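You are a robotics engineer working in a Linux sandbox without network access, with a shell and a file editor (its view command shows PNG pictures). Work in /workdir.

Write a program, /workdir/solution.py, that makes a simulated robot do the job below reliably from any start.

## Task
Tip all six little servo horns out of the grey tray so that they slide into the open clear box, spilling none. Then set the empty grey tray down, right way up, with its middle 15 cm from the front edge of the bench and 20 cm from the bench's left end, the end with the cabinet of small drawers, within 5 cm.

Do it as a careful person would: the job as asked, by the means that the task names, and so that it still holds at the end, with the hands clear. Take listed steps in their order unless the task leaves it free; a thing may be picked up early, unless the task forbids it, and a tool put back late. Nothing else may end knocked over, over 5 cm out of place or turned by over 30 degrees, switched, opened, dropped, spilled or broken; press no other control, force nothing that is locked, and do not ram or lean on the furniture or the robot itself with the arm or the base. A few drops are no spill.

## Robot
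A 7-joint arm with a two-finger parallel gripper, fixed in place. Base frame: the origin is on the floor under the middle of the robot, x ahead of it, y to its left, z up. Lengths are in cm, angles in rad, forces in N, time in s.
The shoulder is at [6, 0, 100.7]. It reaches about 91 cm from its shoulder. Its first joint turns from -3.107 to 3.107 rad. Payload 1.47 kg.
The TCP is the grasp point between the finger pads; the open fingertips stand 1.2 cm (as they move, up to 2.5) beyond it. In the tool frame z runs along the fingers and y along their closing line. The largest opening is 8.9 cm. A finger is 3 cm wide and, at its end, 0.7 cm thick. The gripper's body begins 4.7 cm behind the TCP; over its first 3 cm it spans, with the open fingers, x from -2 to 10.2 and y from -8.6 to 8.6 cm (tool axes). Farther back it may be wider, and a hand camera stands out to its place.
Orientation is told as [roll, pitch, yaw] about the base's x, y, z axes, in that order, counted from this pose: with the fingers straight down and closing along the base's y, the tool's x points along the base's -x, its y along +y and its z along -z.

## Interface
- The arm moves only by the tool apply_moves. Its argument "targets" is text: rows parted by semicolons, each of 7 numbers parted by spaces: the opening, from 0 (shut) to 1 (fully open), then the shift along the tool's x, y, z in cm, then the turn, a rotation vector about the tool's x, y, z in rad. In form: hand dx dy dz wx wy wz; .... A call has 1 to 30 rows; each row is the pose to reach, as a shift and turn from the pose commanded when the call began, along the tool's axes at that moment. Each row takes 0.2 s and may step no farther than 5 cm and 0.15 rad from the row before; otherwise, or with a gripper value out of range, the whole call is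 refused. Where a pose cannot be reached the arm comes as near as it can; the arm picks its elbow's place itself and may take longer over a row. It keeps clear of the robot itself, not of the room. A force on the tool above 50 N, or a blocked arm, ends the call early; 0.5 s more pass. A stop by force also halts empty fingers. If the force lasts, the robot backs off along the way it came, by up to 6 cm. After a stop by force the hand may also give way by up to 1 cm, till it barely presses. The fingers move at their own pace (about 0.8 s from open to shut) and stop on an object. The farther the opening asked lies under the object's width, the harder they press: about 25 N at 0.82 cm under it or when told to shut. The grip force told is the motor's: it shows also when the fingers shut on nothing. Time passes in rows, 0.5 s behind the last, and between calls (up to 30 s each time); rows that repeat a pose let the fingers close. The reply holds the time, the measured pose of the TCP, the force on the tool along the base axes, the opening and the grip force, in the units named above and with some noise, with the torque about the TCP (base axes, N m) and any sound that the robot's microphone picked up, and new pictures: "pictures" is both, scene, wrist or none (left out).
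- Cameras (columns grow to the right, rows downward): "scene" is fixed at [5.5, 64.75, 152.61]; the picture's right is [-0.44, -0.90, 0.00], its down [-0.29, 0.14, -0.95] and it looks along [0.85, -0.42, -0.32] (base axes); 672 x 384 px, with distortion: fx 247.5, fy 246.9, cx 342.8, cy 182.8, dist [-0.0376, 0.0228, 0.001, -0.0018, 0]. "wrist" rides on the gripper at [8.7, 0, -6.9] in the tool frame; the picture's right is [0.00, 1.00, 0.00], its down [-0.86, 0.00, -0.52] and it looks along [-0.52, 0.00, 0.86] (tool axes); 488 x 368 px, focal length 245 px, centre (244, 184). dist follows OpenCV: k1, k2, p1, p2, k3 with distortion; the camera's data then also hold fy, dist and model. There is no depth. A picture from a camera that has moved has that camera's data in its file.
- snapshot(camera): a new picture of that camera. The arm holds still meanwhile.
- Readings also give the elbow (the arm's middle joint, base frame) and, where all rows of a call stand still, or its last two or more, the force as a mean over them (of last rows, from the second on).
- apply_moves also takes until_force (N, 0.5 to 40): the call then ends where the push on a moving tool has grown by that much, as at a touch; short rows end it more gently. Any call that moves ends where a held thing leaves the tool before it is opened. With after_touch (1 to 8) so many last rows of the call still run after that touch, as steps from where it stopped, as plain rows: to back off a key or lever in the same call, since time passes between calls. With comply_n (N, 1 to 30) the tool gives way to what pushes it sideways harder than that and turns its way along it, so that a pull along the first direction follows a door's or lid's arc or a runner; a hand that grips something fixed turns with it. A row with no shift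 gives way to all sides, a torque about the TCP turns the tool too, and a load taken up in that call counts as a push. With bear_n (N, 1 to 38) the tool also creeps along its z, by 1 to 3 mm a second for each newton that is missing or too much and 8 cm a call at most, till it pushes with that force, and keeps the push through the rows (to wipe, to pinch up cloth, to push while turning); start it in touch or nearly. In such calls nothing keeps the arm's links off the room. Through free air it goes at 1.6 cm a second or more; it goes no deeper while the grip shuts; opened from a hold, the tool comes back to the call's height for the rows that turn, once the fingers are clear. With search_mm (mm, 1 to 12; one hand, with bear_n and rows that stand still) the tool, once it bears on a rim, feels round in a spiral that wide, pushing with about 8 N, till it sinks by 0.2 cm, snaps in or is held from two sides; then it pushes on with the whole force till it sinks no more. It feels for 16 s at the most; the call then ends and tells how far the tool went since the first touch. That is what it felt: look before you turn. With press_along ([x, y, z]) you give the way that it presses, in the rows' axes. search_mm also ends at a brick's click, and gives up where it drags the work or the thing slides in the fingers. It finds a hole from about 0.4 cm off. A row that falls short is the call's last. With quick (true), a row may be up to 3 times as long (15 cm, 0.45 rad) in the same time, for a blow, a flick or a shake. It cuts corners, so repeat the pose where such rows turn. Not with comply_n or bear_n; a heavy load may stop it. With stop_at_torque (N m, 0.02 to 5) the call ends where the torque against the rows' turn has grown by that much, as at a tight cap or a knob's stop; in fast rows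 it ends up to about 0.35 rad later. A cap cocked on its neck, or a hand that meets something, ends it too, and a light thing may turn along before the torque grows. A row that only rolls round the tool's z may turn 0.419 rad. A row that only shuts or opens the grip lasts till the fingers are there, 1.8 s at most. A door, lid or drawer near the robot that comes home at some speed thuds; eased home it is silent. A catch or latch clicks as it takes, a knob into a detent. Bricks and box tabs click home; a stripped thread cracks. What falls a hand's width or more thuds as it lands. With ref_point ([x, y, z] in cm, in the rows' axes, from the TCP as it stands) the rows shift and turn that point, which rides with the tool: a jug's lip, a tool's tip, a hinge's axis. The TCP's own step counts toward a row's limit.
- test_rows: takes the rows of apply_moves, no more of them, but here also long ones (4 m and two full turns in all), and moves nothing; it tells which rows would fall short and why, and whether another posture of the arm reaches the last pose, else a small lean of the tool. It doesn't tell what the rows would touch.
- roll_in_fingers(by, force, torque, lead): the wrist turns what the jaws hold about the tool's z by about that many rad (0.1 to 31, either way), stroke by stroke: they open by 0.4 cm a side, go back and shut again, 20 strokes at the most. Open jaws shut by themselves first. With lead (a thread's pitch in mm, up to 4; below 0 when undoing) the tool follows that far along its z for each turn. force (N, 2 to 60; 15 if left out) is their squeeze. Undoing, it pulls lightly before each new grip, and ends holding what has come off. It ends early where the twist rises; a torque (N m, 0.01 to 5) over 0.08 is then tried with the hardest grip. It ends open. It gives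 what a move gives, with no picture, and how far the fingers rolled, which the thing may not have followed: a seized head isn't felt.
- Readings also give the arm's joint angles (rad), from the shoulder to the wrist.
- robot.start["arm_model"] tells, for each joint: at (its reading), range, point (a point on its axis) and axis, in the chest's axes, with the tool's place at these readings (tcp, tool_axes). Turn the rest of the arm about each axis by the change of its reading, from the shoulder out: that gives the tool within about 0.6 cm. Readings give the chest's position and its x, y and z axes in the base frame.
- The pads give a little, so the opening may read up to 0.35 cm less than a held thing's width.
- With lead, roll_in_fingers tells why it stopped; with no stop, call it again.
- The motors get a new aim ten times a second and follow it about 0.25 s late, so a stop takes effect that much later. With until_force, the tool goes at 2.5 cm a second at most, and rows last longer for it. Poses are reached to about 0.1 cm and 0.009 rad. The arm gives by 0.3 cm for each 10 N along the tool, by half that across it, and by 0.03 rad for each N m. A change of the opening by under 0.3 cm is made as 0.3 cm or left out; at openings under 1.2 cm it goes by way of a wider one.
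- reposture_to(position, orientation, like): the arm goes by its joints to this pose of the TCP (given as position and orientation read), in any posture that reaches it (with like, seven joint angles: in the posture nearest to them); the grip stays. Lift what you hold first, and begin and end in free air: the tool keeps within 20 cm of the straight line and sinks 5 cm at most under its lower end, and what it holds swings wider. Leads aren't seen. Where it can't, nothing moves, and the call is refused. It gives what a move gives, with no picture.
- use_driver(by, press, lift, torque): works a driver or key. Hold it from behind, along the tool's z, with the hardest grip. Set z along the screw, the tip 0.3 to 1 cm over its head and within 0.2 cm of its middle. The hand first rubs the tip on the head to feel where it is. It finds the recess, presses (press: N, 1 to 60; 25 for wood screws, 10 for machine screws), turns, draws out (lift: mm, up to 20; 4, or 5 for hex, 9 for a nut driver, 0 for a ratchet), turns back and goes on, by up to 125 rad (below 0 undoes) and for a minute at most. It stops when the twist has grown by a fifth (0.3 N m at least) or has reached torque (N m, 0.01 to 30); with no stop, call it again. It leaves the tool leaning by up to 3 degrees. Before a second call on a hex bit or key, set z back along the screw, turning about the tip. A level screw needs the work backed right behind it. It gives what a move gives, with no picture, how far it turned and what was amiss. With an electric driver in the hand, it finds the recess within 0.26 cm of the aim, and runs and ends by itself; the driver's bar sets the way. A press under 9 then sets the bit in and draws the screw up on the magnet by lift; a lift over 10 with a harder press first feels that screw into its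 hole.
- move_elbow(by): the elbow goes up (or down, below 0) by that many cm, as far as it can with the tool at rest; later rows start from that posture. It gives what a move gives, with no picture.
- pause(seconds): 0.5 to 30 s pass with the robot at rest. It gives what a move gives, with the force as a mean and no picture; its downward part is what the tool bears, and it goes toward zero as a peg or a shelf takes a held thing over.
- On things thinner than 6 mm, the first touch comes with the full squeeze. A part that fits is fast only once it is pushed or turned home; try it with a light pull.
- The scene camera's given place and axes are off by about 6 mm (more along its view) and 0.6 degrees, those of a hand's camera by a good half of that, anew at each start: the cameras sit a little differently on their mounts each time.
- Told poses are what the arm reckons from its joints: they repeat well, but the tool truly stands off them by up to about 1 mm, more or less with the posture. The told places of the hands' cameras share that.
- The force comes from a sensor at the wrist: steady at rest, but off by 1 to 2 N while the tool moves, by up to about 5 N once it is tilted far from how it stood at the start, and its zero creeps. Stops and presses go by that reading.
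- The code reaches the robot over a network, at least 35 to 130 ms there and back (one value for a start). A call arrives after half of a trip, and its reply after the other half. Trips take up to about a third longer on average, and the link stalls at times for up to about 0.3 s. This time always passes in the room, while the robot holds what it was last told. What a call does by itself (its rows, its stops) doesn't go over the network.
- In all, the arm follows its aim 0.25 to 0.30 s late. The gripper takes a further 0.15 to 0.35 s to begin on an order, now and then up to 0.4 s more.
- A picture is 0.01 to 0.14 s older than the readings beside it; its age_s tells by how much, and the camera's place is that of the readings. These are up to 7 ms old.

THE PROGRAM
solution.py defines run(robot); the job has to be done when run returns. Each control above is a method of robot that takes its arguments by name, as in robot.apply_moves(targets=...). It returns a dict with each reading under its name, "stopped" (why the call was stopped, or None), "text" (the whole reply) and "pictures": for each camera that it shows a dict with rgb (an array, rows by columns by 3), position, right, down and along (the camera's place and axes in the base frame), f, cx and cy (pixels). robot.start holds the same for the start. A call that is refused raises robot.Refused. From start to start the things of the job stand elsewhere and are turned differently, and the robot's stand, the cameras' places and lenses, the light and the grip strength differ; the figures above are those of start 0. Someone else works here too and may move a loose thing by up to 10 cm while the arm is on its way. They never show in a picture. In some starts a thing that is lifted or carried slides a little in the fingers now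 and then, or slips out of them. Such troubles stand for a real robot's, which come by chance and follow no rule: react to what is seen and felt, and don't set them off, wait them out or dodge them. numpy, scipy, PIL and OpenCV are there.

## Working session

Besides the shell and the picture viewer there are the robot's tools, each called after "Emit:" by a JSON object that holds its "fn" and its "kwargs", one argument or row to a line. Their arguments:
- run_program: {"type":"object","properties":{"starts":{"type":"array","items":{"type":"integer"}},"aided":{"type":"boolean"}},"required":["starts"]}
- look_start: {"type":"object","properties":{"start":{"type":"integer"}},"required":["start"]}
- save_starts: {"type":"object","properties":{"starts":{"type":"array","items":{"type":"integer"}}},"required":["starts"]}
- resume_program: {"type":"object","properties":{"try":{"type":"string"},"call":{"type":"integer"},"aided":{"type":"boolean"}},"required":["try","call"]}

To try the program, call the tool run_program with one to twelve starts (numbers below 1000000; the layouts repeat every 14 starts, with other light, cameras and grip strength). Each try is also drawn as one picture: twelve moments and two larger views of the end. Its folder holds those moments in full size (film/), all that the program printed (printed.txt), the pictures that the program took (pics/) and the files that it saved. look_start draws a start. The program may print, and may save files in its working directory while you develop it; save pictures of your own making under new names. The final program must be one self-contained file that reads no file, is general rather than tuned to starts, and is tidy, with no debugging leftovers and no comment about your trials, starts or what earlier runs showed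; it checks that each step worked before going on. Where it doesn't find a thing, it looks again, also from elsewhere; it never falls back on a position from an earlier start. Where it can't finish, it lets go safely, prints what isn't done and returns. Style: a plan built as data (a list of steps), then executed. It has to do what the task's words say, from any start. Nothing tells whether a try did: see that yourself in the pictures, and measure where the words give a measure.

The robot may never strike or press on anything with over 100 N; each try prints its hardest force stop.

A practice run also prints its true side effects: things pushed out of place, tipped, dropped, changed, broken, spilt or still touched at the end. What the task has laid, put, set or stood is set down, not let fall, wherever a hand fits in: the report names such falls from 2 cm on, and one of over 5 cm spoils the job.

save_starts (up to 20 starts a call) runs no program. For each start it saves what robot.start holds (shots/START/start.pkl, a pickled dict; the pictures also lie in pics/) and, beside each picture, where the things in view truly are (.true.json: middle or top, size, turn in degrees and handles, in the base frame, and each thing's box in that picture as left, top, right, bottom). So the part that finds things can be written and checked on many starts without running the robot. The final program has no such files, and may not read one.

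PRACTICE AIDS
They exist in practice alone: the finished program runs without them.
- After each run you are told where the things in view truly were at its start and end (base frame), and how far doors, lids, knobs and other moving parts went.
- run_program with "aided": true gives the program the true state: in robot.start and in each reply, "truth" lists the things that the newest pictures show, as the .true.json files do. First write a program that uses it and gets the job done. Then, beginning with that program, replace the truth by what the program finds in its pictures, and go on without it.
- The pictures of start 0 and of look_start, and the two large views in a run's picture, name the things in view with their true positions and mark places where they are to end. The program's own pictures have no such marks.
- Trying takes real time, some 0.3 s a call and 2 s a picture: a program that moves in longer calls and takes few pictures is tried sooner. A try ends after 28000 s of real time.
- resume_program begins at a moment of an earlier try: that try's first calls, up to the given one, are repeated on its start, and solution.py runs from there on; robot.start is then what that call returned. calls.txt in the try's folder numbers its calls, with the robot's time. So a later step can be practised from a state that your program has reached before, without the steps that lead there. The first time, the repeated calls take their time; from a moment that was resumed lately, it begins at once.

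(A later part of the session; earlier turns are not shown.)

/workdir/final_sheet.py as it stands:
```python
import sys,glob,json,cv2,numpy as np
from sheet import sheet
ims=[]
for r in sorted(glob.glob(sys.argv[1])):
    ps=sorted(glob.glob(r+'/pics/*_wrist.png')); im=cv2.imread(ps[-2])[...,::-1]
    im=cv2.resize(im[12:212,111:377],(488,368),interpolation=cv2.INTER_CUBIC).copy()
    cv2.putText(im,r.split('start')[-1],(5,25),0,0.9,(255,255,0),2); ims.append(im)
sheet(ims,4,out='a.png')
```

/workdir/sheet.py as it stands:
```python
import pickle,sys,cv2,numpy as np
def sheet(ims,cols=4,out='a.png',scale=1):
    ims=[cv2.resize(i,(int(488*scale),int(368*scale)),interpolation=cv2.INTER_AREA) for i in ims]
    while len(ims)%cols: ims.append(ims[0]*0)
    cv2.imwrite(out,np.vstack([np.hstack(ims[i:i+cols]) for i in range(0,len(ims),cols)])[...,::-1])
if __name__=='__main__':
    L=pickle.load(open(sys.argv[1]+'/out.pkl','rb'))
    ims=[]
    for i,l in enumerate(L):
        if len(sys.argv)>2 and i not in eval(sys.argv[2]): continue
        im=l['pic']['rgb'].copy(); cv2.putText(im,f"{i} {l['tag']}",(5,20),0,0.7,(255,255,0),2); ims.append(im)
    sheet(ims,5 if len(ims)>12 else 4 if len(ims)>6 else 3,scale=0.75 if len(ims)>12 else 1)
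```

Emit:
{"fn": "run_program", "kwargs": {
  "starts": [2000,2001,2002,2003,2004,2005,2006,2007,2008,2009,2010,2011]
}}

```text
start 2000: the program ran to its end; ended at 104 s after 60 calls; force stops 0; side effects: none; picture: runs/026_start2000/film.png
truly, at the start (base frame, cm): horn tray middle [54.5, 16.2, 81.1], turned -99.0 degrees; spares box middle [61.8, -3.5, 83.0], turned 97.0 degrees; double servo horn middle [52.3, 16.5, 80.6], turned -54.0 degrees; cross servo horn middle [51.6, 12.0, 80.6], turned -29.0 degrees; double servo horn middle [56.7, 15.9, 80.6], turned 21.0 degrees; cross servo horn middle [56.0, 11.3, 80.6], turned 46.0 degrees; workbench front strip top [62.5, -50.0, 80.0], turned -90.0 degrees
truly, at the end (base frame, cm): horn tray middle [65.2, 19.5, 81.1], turned -106.0 degrees; spares box middle [61.8, -3.5, 83.0], turned 97.0 degrees; single servo horn middle [61.7, 0.3, 80.6], turned -52.0 degrees; double servo horn middle [60.0, -1.9, 80.6], turned 176.0 degrees; cross servo horn middle [59.9, -8.0, 80.6], turned -60.0 degrees; single servo horn middle [60.8, 1.3, 80.6], turned -148.0 degrees; double servo horn middle [60.0, -5.4, 80.6], turned 47.0 degrees; cross servo horn middle [61.6, -2.6, 80.6], turned 83.0 degrees; workbench front strip top [62.5, -50.0, 80.0], turned -90.0 degrees; battery pack middle [80.8, 5.8, 80.7], turned -104.0 degrees; battery pack middle [84.4, 13.9, 80.7], turned -81.0 degrees; battery pack middle [83.5, 0.0, 82.9], turned -80.0 degrees; parts scale middle [89.0, 27.5, 80.9], turned -90.0 degrees; battery charger middle [97.0, 6.0, 82.5], turned -90.0 degrees
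truly, parts that move: parts scale tare button slides from 0 (shut) to 2 (open) mm: -0 at the start, -0 to -0 on the way, -0 at the end; store button slides from 0 (shut) to 2 (open) mm: -0 at the start, -0 to -0 on the way, -0 at the end
Done: the tray stands empty in its place; horns show in the box and none on the bench.

start 2001: the program ran to its end; ended at 97 s after 59 calls; force stops 0; side effects: none; picture: runs/026_start2001/film.png
truly, at the start (base frame, cm): horn tray middle [66.8, 1.2, 81.1], turned -50.0 degrees; spares box middle [67.3, -23.6, 83.0], turned 14.0 degrees; cross servo horn middle [71.5, -0.9, 80.6], turned 95.0 degrees; workbench front strip top [62.5, -55.0, 80.0], turned -90.0 degrees; lid middle [62.0, -45.0, 80.8], turned -90.0 degrees
truly, at the end (base frame, cm): horn tray middle [65.9, 13.8, 81.1], turned -67.0 degrees; spares box middle [67.3, -23.6, 83.0], turned 14.0 degrees; workbench front strip top [62.5, -55.0, 80.0], turned -90.0 degrees; battery pack middle [80.8, 0.8, 80.7], turned -104.0 degrees; battery pack middle [84.4, 8.9, 80.7], turned -81.0 degrees; parts scale middle [89.0, 22.5, 80.9], turned -90.0 degrees; battery charger middle [97.0, 1.0, 82.5], turned -90.0 degrees
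truly, parts that move: parts scale tare button slides from 0 (shut) to 2 (open) mm: -0 at the start, -0 to -0 on the way, -0 at the end; pulse knob turns from 0 (shut) to 270 (open) degrees: 67.5 at the start, 67.5 to 67.5 on the way, 67.5 at the end; charge button slides from 0 (shut) to 2 (open) mm: -0 at the start, -0 to -0 on the way, -0 at the end; store button slides from 0 (shut) to 2 (open) mm: -0 at the start, -0 to -0 on the way, -0 at the end; centre button slides from 0 (shut) to 2 (open) mm: -0 at the start, -0 to -0 on the way, -0 at the end; sweep button slides from 0 (shut) to 2 (open) mm: -0 at the start, -0 to -0 on the way, -0 at the end; tester power switch turns from 0 (shut) to 24 (open) degrees: -0 at the start, -0 to -0 on the way, -0 at the end
Done: the tray stands empty in its place; horns show in the box and none on the bench.

start 2002: the program ran to its end; ended at 99 s after 59 calls; force stops 0; side effects: none; picture: runs/026_start2002/film.png
truly, at the start (base frame, cm): horn tray middle [58.9, -7.1, 81.1], turned -93.0 degrees; spares box middle [59.1, -26.9, 83.0], turned -152.0 degrees; double servo horn middle [56.7, -7.0, 80.6], turned -48.0 degrees; cross servo horn middle [56.4, -11.6, 80.6], turned -23.0 degrees; double servo horn middle [61.1, -7.2, 80.6], turned 27.0 degrees; cross servo horn middle [60.8, -11.8, 80.6], turned 52.0 degrees
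truly, at the end (base frame, cm): horn tray middle [60.7, 13.5, 81.1], turned -71.0 degrees; spares box middle [59.1, -26.9, 83.0], turned -152.0 degrees; cross servo horn middle [60.3, -27.0, 80.8], turned -62.0 degrees; double servo horn middle [58.9, -28.7, 80.7], turned 103.0 degrees; cross servo horn middle [58.5, -26.0, 80.6], turned -8.0 degrees; battery pack middle [75.8, 0.8, 80.7], turned -104.0 degrees; battery pack middle [79.4, 8.9, 80.7], turned -81.0 degrees; battery pack middle [78.5, -5.0, 82.9], turned -80.0 degrees; parts scale middle [84.0, 22.5, 80.9], turned -90.0 degrees; battery charger middle [92.0, 1.0, 82.5], turned -90.0 degrees; servo holder middle [78.5, -19.0, 80.8], turned -90.0 degrees
truly, parts that move: parts scale tare button slides from 0 (shut) to 2 (open) mm: -0 at the start, -0 to -0 on the way, -0 at the end; store button slides from 0 (shut) to 2 (open) mm: -0 at the start, -0 to -0 on the way, -0 at the end; charge button slides from 0 (shut) to 2 (open) mm: -0 at the start, -0 to -0 on the way, -0 at the end; tester power switch turns from 0 (shut) to 24 (open) degrees: -0 at the start, -0 to -0 on the way, -0 at the end; pulse knob turns from 0 (shut) to 270 (open) degrees: 67.5 at the start, 67.5 to 67.5 on the way, 67.5 at the end; centre button slides from 0 (shut) to 2 (open) mm: -0 at the start, -0 to -0 on the way, -0 at the end; sweep button slides from 0 (shut) to 2 (open) mm: -0 at the start, -0 to -0 on the way, -0 at the end
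Done: the tray stands empty in its place; horns show in the box and none on the bench.

start 2003: the program ran to its end; ended at 91 s after 60 calls; force stops 0; side effects: none; picture: runs/026_start2003/film.png
truly, at the start (base frame, cm): horn tray middle [65.0, -2.0, 81.1], turned 0.0 degrees; spares box middle [57.3, -14.6, 83.0], turned -173.0 degrees; cross servo horn middle [69.6, -4.2, 80.6], turned 70.0 degrees; workbench front strip top [62.5, -60.0, 80.0], turned -90.0 degrees
truly, at the end (base frame, cm): horn tray middle [65.1, 9.2, 81.1], turned -58.0 degrees; spares box middle [57.3, -14.6, 83.0], turned -173.0 degrees; single servo horn middle [59.4, -15.7, 80.6], turned -150.0 degrees; double servo horn middle [61.0, -16.8, 80.6], turned -156.0 degrees; cross servo horn middle [62.2, -14.8, 80.6], turned 137.0 degrees; double servo horn middle [57.7, -16.4, 80.6], turned -65.0 degrees; cross servo horn middle [55.3, -15.7, 80.6], turned 15.0 degrees; workbench front strip top [62.5, -60.0, 80.0], turned -90.0 degrees; battery pack middle [80.8, -4.2, 80.7], turned -104.0 degrees; battery pack middle [84.4, 3.9, 80.7], turned -81.0 degrees; parts scale middle [89.0, 17.5, 80.9], turned -90.0 degrees; battery charger middle [97.0, -4.0, 82.5], turned -90.0 degrees
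truly, parts that move: parts scale tare button slides from 0 (shut) to 2 (open) mm: -0 at the start, -0 to -0 on the way, -0 at the end; store button slides from 0 (shut) to 2 (open) mm: -0 at the start, -0 to -0 on the way, -0 at the end; charge button slides from 0 (shut) to 2 (open) mm: -0 at the start, -0 to -0 on the way, -0 at the end
Done: the tray stands empty in its place; horns show in the box and none on the bench.

start 2004: the program ran to its end; ended at 137 s after 91 calls; force stops 0; side effects: none; picture: runs/026_start2004/film.png
truly, at the start (base frame, cm): horn tray middle [67.1, 2.2, 81.1], turned 2.0 degrees; spares box middle [70.6, -15.3, 83.0], turned 119.0 degrees; workbench front strip top [67.5, -55.0, 80.0], turned -90.0 degrees
truly, at the end (base frame, cm): horn tray middle [70.1, 15.2, 81.1], turned -25.0 degrees; spares box middle [70.6, -15.3, 83.0], turned 119.0 degrees; workbench front strip top [67.5, -55.0, 80.0], turned -90.0 degrees; battery pack middle [85.8, 0.8, 80.7], turned -104.0 degrees; battery pack middle [89.4, 8.9, 80.7], turned -81.0 degrees; parts scale middle [94.0, 22.5, 80.9], turned -90.0 degrees; battery charger middle [102.0, 1.0, 82.5], turned -90.0 degrees
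truly, parts that move: parts scale tare button slides from 0 (shut) to 2 (open) mm: -0 at the start, -0 to -0 on the way, -0 at the end; pulse knob turns from 0 (shut) to 270 (open) degrees: 67.5 at the start, 67.5 to 67.5 on the way, 67.5 at the end; store button slides from 0 (shut) to 2 (open) mm: -0 at the start, -0 to -0 on the way, -0 at the end; charge button slides from 0 (shut) to 2 (open) mm: -0 at the start, -0 to -0 on the way, -0 at the end; centre button slides from 0 (shut) to 2 (open) mm: -0 at the start, -0 to -0 on the way, -0 at the end; tester power switch turns from 0 (shut) to 24 (open) degrees: -0 at the start, -0 to -0 on the way, -0 at the end; sweep button slides from 0 (shut) to 2 (open) mm: -0 at the start, -0 to -0 on the way, -0 at the end
Could not set the tray down in its place: the tray has slid in the fingers.
Done: the tray stands empty in its place; horns show in the box and none on the bench.

start 2005: the program ran to its end; ended at 133 s after 84 calls; force stops 0; side effects: none; picture: runs/026_start2005/film.png
truly, at the start (base frame, cm): horn tray middle [56.9, -2.0, 81.1], turned -54.0 degrees; spares box middle [62.0, -19.9, 83.0], turned -161.0 degrees; double servo horn middle [55.1, -3.3, 80.6], turned -9.0 degrees; cross servo horn middle [57.8, -7.0, 80.6], turned 16.0 degrees; double servo horn middle [58.7, -0.7, 80.6], turned 66.0 degrees; cross servo horn middle [61.4, -4.4, 80.6], turned 91.0 degrees
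truly, at the end (base frame, cm): horn tray middle [59.8, 14.3, 81.1], turned -65.0 degrees; spares box middle [62.0, -19.9, 83.0], turned -161.0 degrees; single servo horn middle [65.3, -16.5, 80.7], turned 124.0 degrees; double servo horn middle [64.4, -19.5, 80.6], turned 174.0 degrees; cross servo horn middle [62.5, -20.4, 80.6], turned -39.0 degrees; single servo horn middle [60.5, -19.1, 80.6], turned -89.0 degrees; cross servo horn middle [60.9, -22.2, 80.6], turned 2.0 degrees; battery pack middle [75.8, 0.8, 80.7], turned -104.0 degrees; battery pack middle [79.4, 8.9, 80.7], turned -81.0 degrees; battery pack middle [78.5, -5.0, 82.9], turned -80.0 degrees; parts scale middle [84.0, 22.5, 80.9], turned -90.0 degrees; battery charger middle [92.0, 1.0, 82.5], turned -90.0 degrees
truly, parts that move: parts scale tare button slides from 0 (shut) to 2 (open) mm: -0 at the start, -0 to -0 on the way, -0 at the end; store button slides from 0 (shut) to 2 (open) mm: -0 at the start, -0 to -0 on the way, -0 at the end; charge button slides from 0 (shut) to 2 (open) mm: -0 at the start, -0 to -0 on the way, -0 at the end; centre button slides from 0 (shut) to 2 (open) mm: -0 at the start, -0 to -0 on the way, -0 at the end; tester power switch turns from 0 (shut) to 24 (open) degrees: -0 at the start, -0 to -0 on the way, -0 at the end; sweep button slides from 0 (shut) to 2 (open) mm: -0 at the start, -0 to -0 on the way, -0 at the end
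Could not pick up the tray: the tray has slid in the fingers.
Done: the tray stands empty in its place; horns show in the box and none on the bench.

start 2006: the program ran to its end; ended at 142 s after 91 calls; force stops 0; side effects: none; picture: runs/026_start2006/film.png
truly, at the start (base frame, cm): horn tray middle [63.4, -9.1, 81.1], turned -68.0 degrees; spares box middle [67.9, -29.1, 83.0], turned 73.0 degrees; double servo horn middle [61.4, -9.9, 80.6], turned -23.0 degrees; cross servo horn middle [63.1, -14.2, 80.6], turned 2.0 degrees; double servo horn middle [65.4, -8.3, 80.6], turned 52.0 degrees; cross servo horn middle [67.2, -12.5, 80.6], turned 77.0 degrees; workbench front strip top [62.5, -60.0, 80.0], turned -90.0 degrees
truly, at the end (base frame, cm): horn tray middle [65.1, 8.8, 81.1], turned -79.0 degrees; spares box middle [67.9, -29.1, 83.0], turned 73.0 degrees; workbench front strip top [62.5, -60.0, 80.0], turned -90.0 degrees; battery pack middle [80.8, -4.2, 80.7], turned -104.0 degrees; battery pack middle [84.4, 3.9, 80.7], turned -81.0 degrees; battery pack middle [83.5, -10.0, 82.9], turned -80.0 degrees; parts scale middle [89.0, 17.5, 80.9], turned -90.0 degrees; battery charger middle [97.0, -4.0, 82.5], turned -90.0 degrees
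truly, parts that move: parts scale tare button slides from 0 (shut) to 2 (open) mm: -0 at the start, -0 to -0 on the way, -0 at the end; tester power switch turns from 0 (shut) to 24 (open) degrees: -0 at the start, -0 to -0 on the way, -0 at the end; centre button slides from 0 (shut) to 2 (open) mm: -0 at the start, -0 to -0 on the way, -0 at the end; sweep button slides from 0 (shut) to 2 (open) mm: -0 at the start, -0 to -0 on the way, -0 at the end; pulse knob turns from 0 (shut) to 270 (open) degrees: 67.5 at the start, 67.5 to 67.5 on the way, 67.5 at the end; store button slides from 0 (shut) to 2 (open) mm: -0 at the start, -0 to -0 on the way, -0 at the end; charge button slides from 0 (shut) to 2 (open) mm: -0 at the start, -0 to -0 on the way, -0 at the end
Could not set the tray down in its place: the tray has slid in the fingers.
Done: the tray stands empty in its place; horns show in the box and none on the bench.

start 2007: the program ran to its end; ended at 94 s after 59 calls; force stops 0; side effects: none; picture: runs/026_start2007/film.png
truly, at the start (base frame, cm): horn tray middle [65.0, -11.7, 81.1], turned 21.0 degrees; spares box middle [65.0, -25.0, 83.0], turned 0.0 degrees; double servo horn middle [65.8, -13.8, 80.6], turned 66.0 degrees; cross servo horn middle [70.1, -12.1, 80.6], turned 91.0 degrees; double servo horn middle [64.2, -9.6, 80.6], turned 141.0 degrees; cross servo horn middle [68.5, -8.0, 80.6], turned 166.0 degrees; workbench front strip top [62.5, -60.0, 80.0], turned -90.0 degrees
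truly, at the end (base frame, cm): horn tray middle [65.3, 8.8, 81.1], turned -28.0 degrees; spares box middle [65.0, -25.0, 83.0], turned 0.0 degrees; workbench front strip top [62.5, -60.0, 80.0], turned -90.0 degrees; battery pack middle [80.8, -4.2, 80.7], turned -104.0 degrees; battery pack middle [84.4, 4.0, 80.7], turned -81.0 degrees; battery pack middle [83.5, -10.0, 82.9], turned -80.0 degrees; parts scale middle [89.0, 17.5, 80.9], turned -90.0 degrees; battery charger middle [97.0, -4.0, 82.5], turned -90.0 degrees; servo holder middle [83.5, -24.0, 80.8], turned -90.0 degrees
truly, parts that move: parts scale tare button slides from 0 (shut) to 2 (open) mm: -0 at the start, -0 to -0 on the way, -0 at the end; pulse knob turns from 0 (shut) to 270 (open) degrees: 67.5 at the start, 67.5 to 67.5 on the way, 67.5 at the end; store button slides from 0 (shut) to 2 (open) mm: -0 at the start, -0 to -0 on the way, -0 at the end; charge button slides from 0 (shut) to 2 (open) mm: -0 at the start, -0 to -0 on the way, -0 at the end; centre button slides from 0 (shut) to 2 (open) mm: -0 at the start, -0 to -0 on the way, -0 at the end; tester power switch turns from 0 (shut) to 24 (open) degrees: -0 at the start, -0 to -0 on the way, -0 at the end
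Done: the tray stands empty in its place; horns show in the box and none on the bench.

start 2008: the program ran to its end; ended at 106 s after 59 calls; force stops 0; side effects: none; picture: runs/026_start2008/film.png
truly, at the start (base frame, cm): horn tray middle [56.5, -0.8, 81.1], turned -115.0 degrees; spares box middle [56.2, -22.8, 83.0], turned 120.0 degrees; double servo horn middle [54.5, 0.1, 80.6], turned -70.0 degrees; cross servo horn middle [52.6, -4.0, 80.6], turned -45.0 degrees; double servo horn middle [58.5, -1.7, 80.6], turned 5.0 degrees; cross servo horn middle [56.5, -5.9, 80.6], turned 30.0 degrees
truly, at the end (base frame, cm): horn tray middle [61.0, 15.1, 81.1], turned -116.0 degrees; spares box middle [56.2, -22.8, 83.0], turned 120.0 degrees; single servo horn middle [57.4, -22.9, 80.6], turned -142.0 degrees; double servo horn middle [55.0, -21.5, 80.6], turned 138.0 degrees; parts scale tare button middle [75.4, 17.0, 81.9], slid to -0.0 (shut 0.0, open 0.2); battery pack middle [79.4, 8.9, 80.7], turned -81.0 degrees; battery pack middle [75.8, 0.8, 80.7], turned -104.0 degrees; parts scale middle [84.0, 22.5, 80.9], turned -90.0 degrees; battery pack middle [78.5, -5.0, 82.9], turned -80.0 degrees; charge button middle [88.4, 3.9, 82.8], slid to -0.0 (shut 0.0, open 0.2); store button middle [88.4, 0.7, 82.8], slid to -0.0 (shut 0.0, open 0.2); battery charger middle [92.0, 1.0, 82.5], turned -90.0 degrees
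truly, parts that move: parts scale tare button slides from 0 (shut) to 2 (open) mm: -0 at the start, -0 to -0 on the way, -0 at the end; store button slides from 0 (shut) to 2 (open) mm: -0 at the start, -0 to -0 on the way, -0 at the end; charge button slides from 0 (shut) to 2 (open) mm: -0 at the start, -0 to -0 on the way, -0 at the end; sweep button slides from 0 (shut) to 2 (open) mm: -0 at the start, -0 to -0 on the way, -0 at the end
Done: the tray stands empty in its place; horns show in the box and none on the bench.

start 2009: the program ran to its end; ended at 101 s after 60 calls; force stops 0; side effects: none; picture: runs/026_start2009/film.png
truly, at the start (base frame, cm): horn tray middle [62.5, -1.9, 81.1], turned -61.0 degrees; spares box middle [53.9, -22.5, 83.0], turned -124.0 degrees; double servo horn middle [60.6, -3.0, 80.6], turned -16.0 degrees; cross servo horn middle [62.8, -7.0, 80.6], turned 9.0 degrees; cross servo horn middle [66.7, -4.8, 80.6], turned 84.0 degrees; workbench front strip top [57.5, -55.0, 80.0], turned -90.0 degrees
truly, at the end (base frame, cm): horn tray middle [60.7, 14.7, 81.1], turned -114.0 degrees; spares box middle [53.9, -22.5, 83.0], turned -124.0 degrees; double servo horn middle [52.7, -23.7, 80.6], turned 157.0 degrees; cross servo horn middle [54.2, -17.9, 80.6], turned 66.0 degrees; double servo horn middle [49.5, -23.7, 80.6], turned 64.0 degrees; cross servo horn middle [50.8, -24.0, 80.7], turned 31.0 degrees; battery pack middle [75.8, 0.8, 80.7], turned -104.0 degrees; battery pack middle [79.4, 8.9, 80.7], turned -81.0 degrees; battery pack middle [78.5, -5.0, 82.9], turned -80.0 degrees; parts scale middle [84.0, 22.5, 80.9], turned -90.0 degrees; battery charger middle [92.0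, 1.0, 82.5], turned -90.0 degrees
truly, parts that move: parts scale tare button slides from 0 (shut) to 2 (open) mm: -0 at the start, -0 to -0 on the way, -0 at the end; centre button slides from 0 (shut) to 2 (open) mm: -0 at the start, -0 to -0 on the way, -0 at the end; tester power switch turns from 0 (shut) to 24 (open) degrees: -0 at the start, -0 to -0 on the way, -0 at the end; sweep button slides from 0 (shut) to 2 (open) mm: -0 at the start, -0 to -0 on the way, -0 at the end; store button slides from 0 (shut) to 2 (open) mm: -0 at the start, -0 to -0 on the way, -0 at the end
Done: the tray stands empty in its place; horns show in the box and none on the bench.

start 2010: the program ran to its end; ended at 202 s after 125 calls; force stops 0; side effects: none; picture: runs/026_start2010/film.png
truly, at the start (base frame, cm): horn tray middle [71.4, -1.3, 81.1], turned -5.0 degrees; spares box middle [58.6, -21.9, 83.0], turned -90.0 degrees; cross servo horn middle [76.2, 0.5, 80.6], turned 140.0 degrees; workbench front strip top [67.5, -55.0, 80.0], turned -90.0 degrees
truly, at the end (base frame, cm): horn tray middle [70.6, 14.7, 81.1], turned -68.0 degrees; spares box middle [58.6, -21.9, 83.0], turned -90.0 degrees; workbench front strip top [67.5, -55.0, 80.0], turned -90.0 degrees; battery pack middle [85.8, 0.8, 80.7], turned -104.0 degrees; battery pack middle [89.4, 8.9, 80.7], turned -81.0 degrees; parts scale middle [94.0, 22.5, 80.9], turned -90.0 degrees; battery charger middle [102.0, 1.0, 82.5], turned -90.0 degrees
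truly, parts that move: parts scale tare button slides from 0 (shut) to 2 (open) mm: -0 at the start, -0 to -0 on the way, -0 at the end; centre button slides from 0 (shut) to 2 (open) mm: -0 at the start, -0 to -0 on the way, -0 at the end; pulse knob turns from 0 (shut) to 270 (open) degrees: 67.5 at the start, 67.5 to 67.5 on the way, 67.5 at the end; sweep button slides from 0 (shut) to 2 (open) mm: -0 at the start, -0 to -0 on the way, -0 at the end; tester power switch turns from 0 (shut) to 24 (open) degrees: -0 at the start, -0 to -0 on the way, -0 at the end; charge button slides from 0 (shut) to 2 (open) mm: -0 at the start, -0 to -0 on the way, -0 at the end; store button slides from 0 (shut) to 2 (open) mm: -0 at the start, -0 to -0 on the way, -0 at the end
Could not tip the horns into the box: the full tray has slid in the fingers.
Could not set the tray down in its place: stopped in row 6: the held thing left the tool; the commanded pose is now the measured one.
Could not pick up the tray: the tray is no longer where it was.
Done: the tray stands empty in its place; horns show in the box and none on the bench.

start 2011: the program ran to its end; ended at 95 s after 60 calls; force stops 0; side effects: none; picture: runs/026_start2011/film.png
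truly, at the start (base frame, cm): horn tray middle [65.4, 10.3, 81.1], turned 6.0 degrees; spares box middle [63.9, -12.3, 83.0], turned -81.0 degrees; double servo horn middle [65.6, 8.1, 80.6], turned 51.0 degrees; cross servo horn middle [70.2, 8.6, 80.6], turned 76.0 degrees
truly, at the end (base frame, cm): horn tray middle [65.5, 19.1, 81.1], turned -76.0 degrees; spares box middle [63.9, -12.3, 83.0], turned -81.0 degrees; cross servo horn middle [63.5, -16.5, 80.7], turned 114.0 degrees; cross servo horn middle [63.5, -14.8, 80.7], turned -77.0 degrees; battery pack middle [80.8, 5.8, 80.7], turned -104.0 degrees; battery pack middle [84.4, 14.0, 80.7], turned -81.0 degrees; battery pack middle [83.5, 0.0, 82.9], turned -80.0 degrees; parts scale middle [89.0, 27.5, 80.9], turned -90.0 degrees; battery charger middle [97.0, 6.0, 82.5], turned -90.0 degrees; servo holder middle [83.5, -14.0, 80.8], turned -90.0 degrees
truly, parts that move: parts scale tare button slides from 0 (shut) to 2 (open) mm: -0 at the start, -0 to -0 on the way, -0 at the end; centre button slides from 0 (shut) to 2 (open) mm: -0 at the start, -0 to -0 on the way, -0 at the end; tester power switch turns from 0 (shut) to 24 (open) degrees: -0 at the start, -0 to -0 on the way, -0 at the end; sweep button slides from 0 (shut) to 2 (open) mm: -0 at the start, -0 to -0 on the way, -0 at the end; store button slides from 0 (shut) to 2 (open) mm: -0 at the start, -0 to -0 on the way, -0 at the end; charge button slides from 0 (shut) to 2 (open) mm: -0 at the start, -0 to -0 on the way, -0 at the end
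Done: the tray stands empty in its place; horns show in the box and none on the bench.
```

```bash
cd /workdir && python3 final_sheet.py 'runs/026_*'; for r in runs/026_*; do cmp -s $r/solution.py solution.py || echo differs $r; done
```

```text
(no output)
```

View /workdir/a.png

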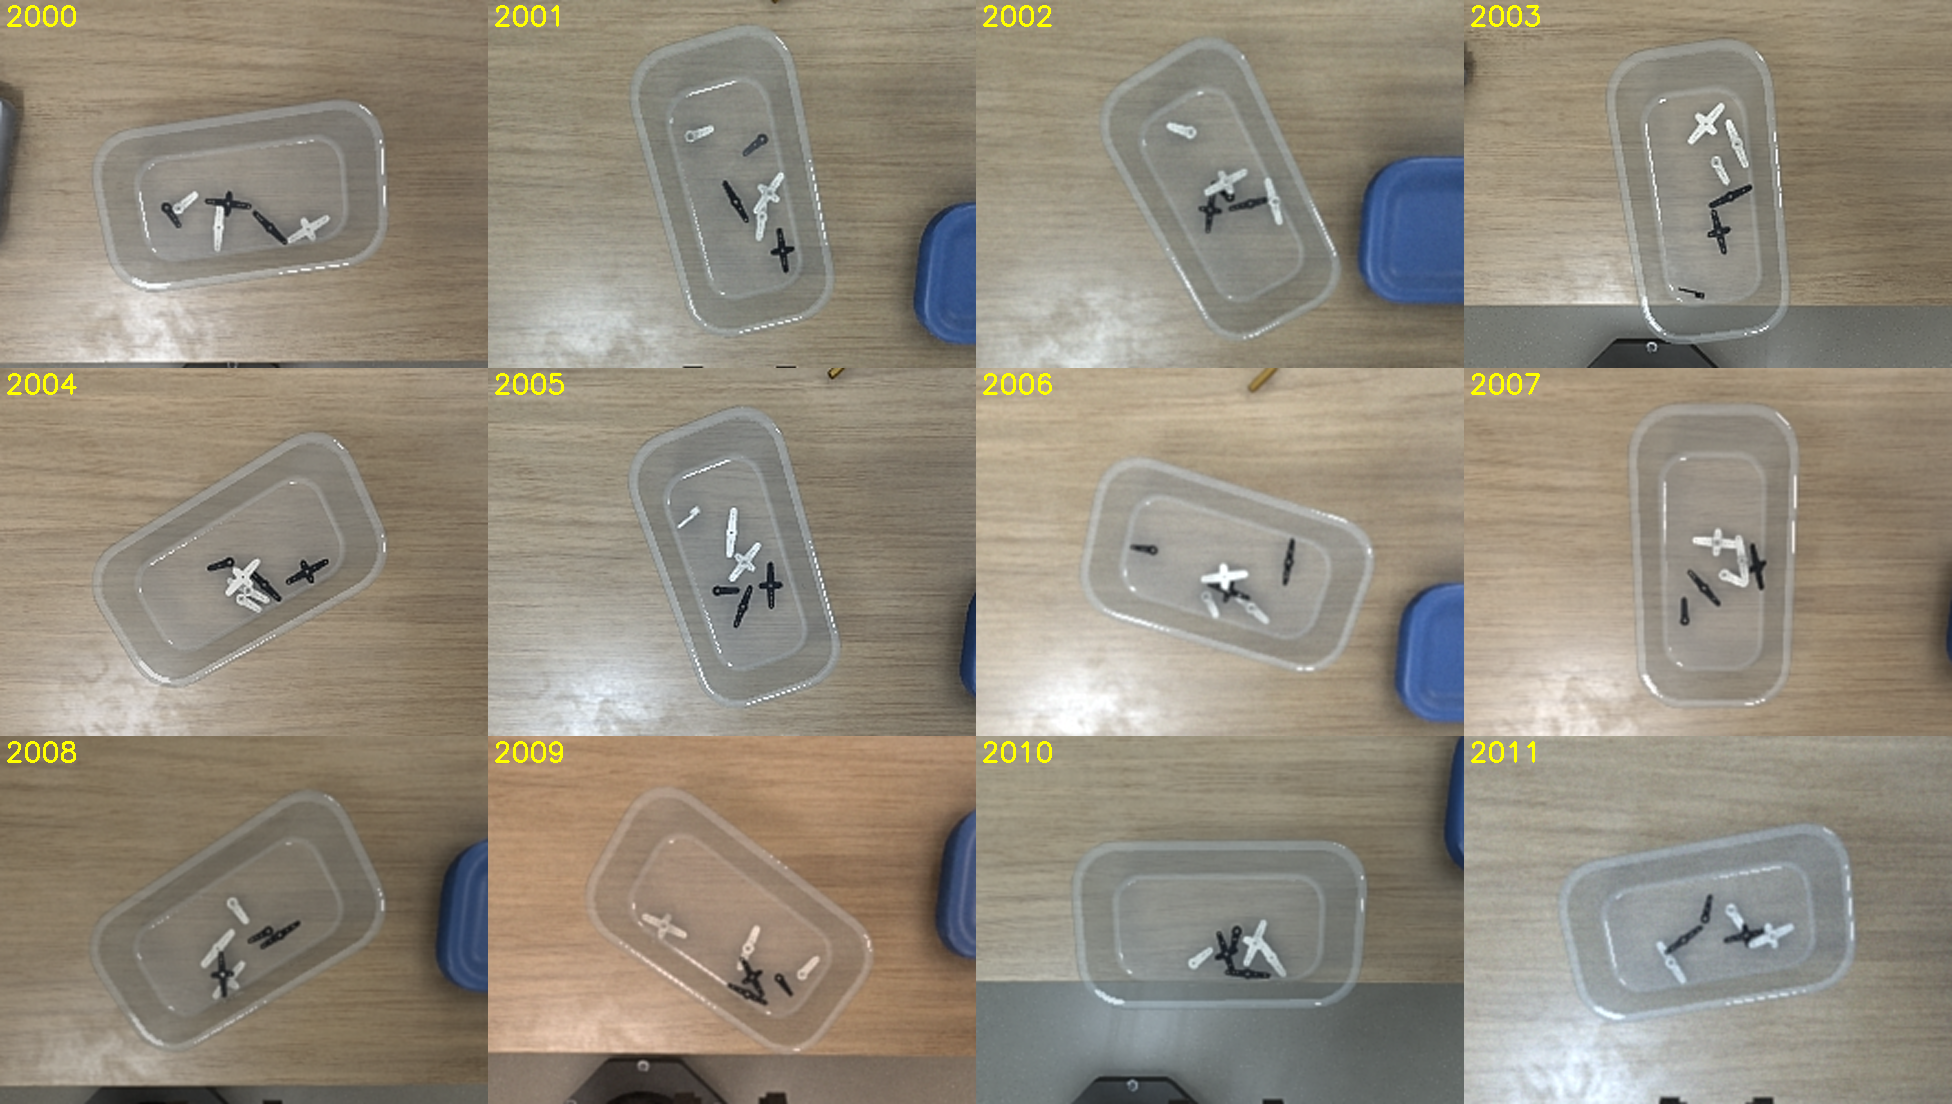

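```bash
cd /workdir && cat > zoom.py <<'E'
import sys,glob,cv2,numpy as np
ims=[]
for s in sys.argv[1:]:
    r=glob.glob(f'runs/0*_start{s}')[-1]; im=cv2.imread(sorted(glob.glob(r+'/pics/*_wrist.png'))[-2])
    im=cv2.resize(im[62:172,189:299],(550,550),interpolation=cv2.INTER_CUBIC); cv2.putText(im,s,(5,25),0,0.9,(0,255,255),2); ims.append(im)
cv2.imwrite('b.png',np.hstack(ims))
E
python3 zoom.py 2002 2004 2010
```

```text
(no output)
```

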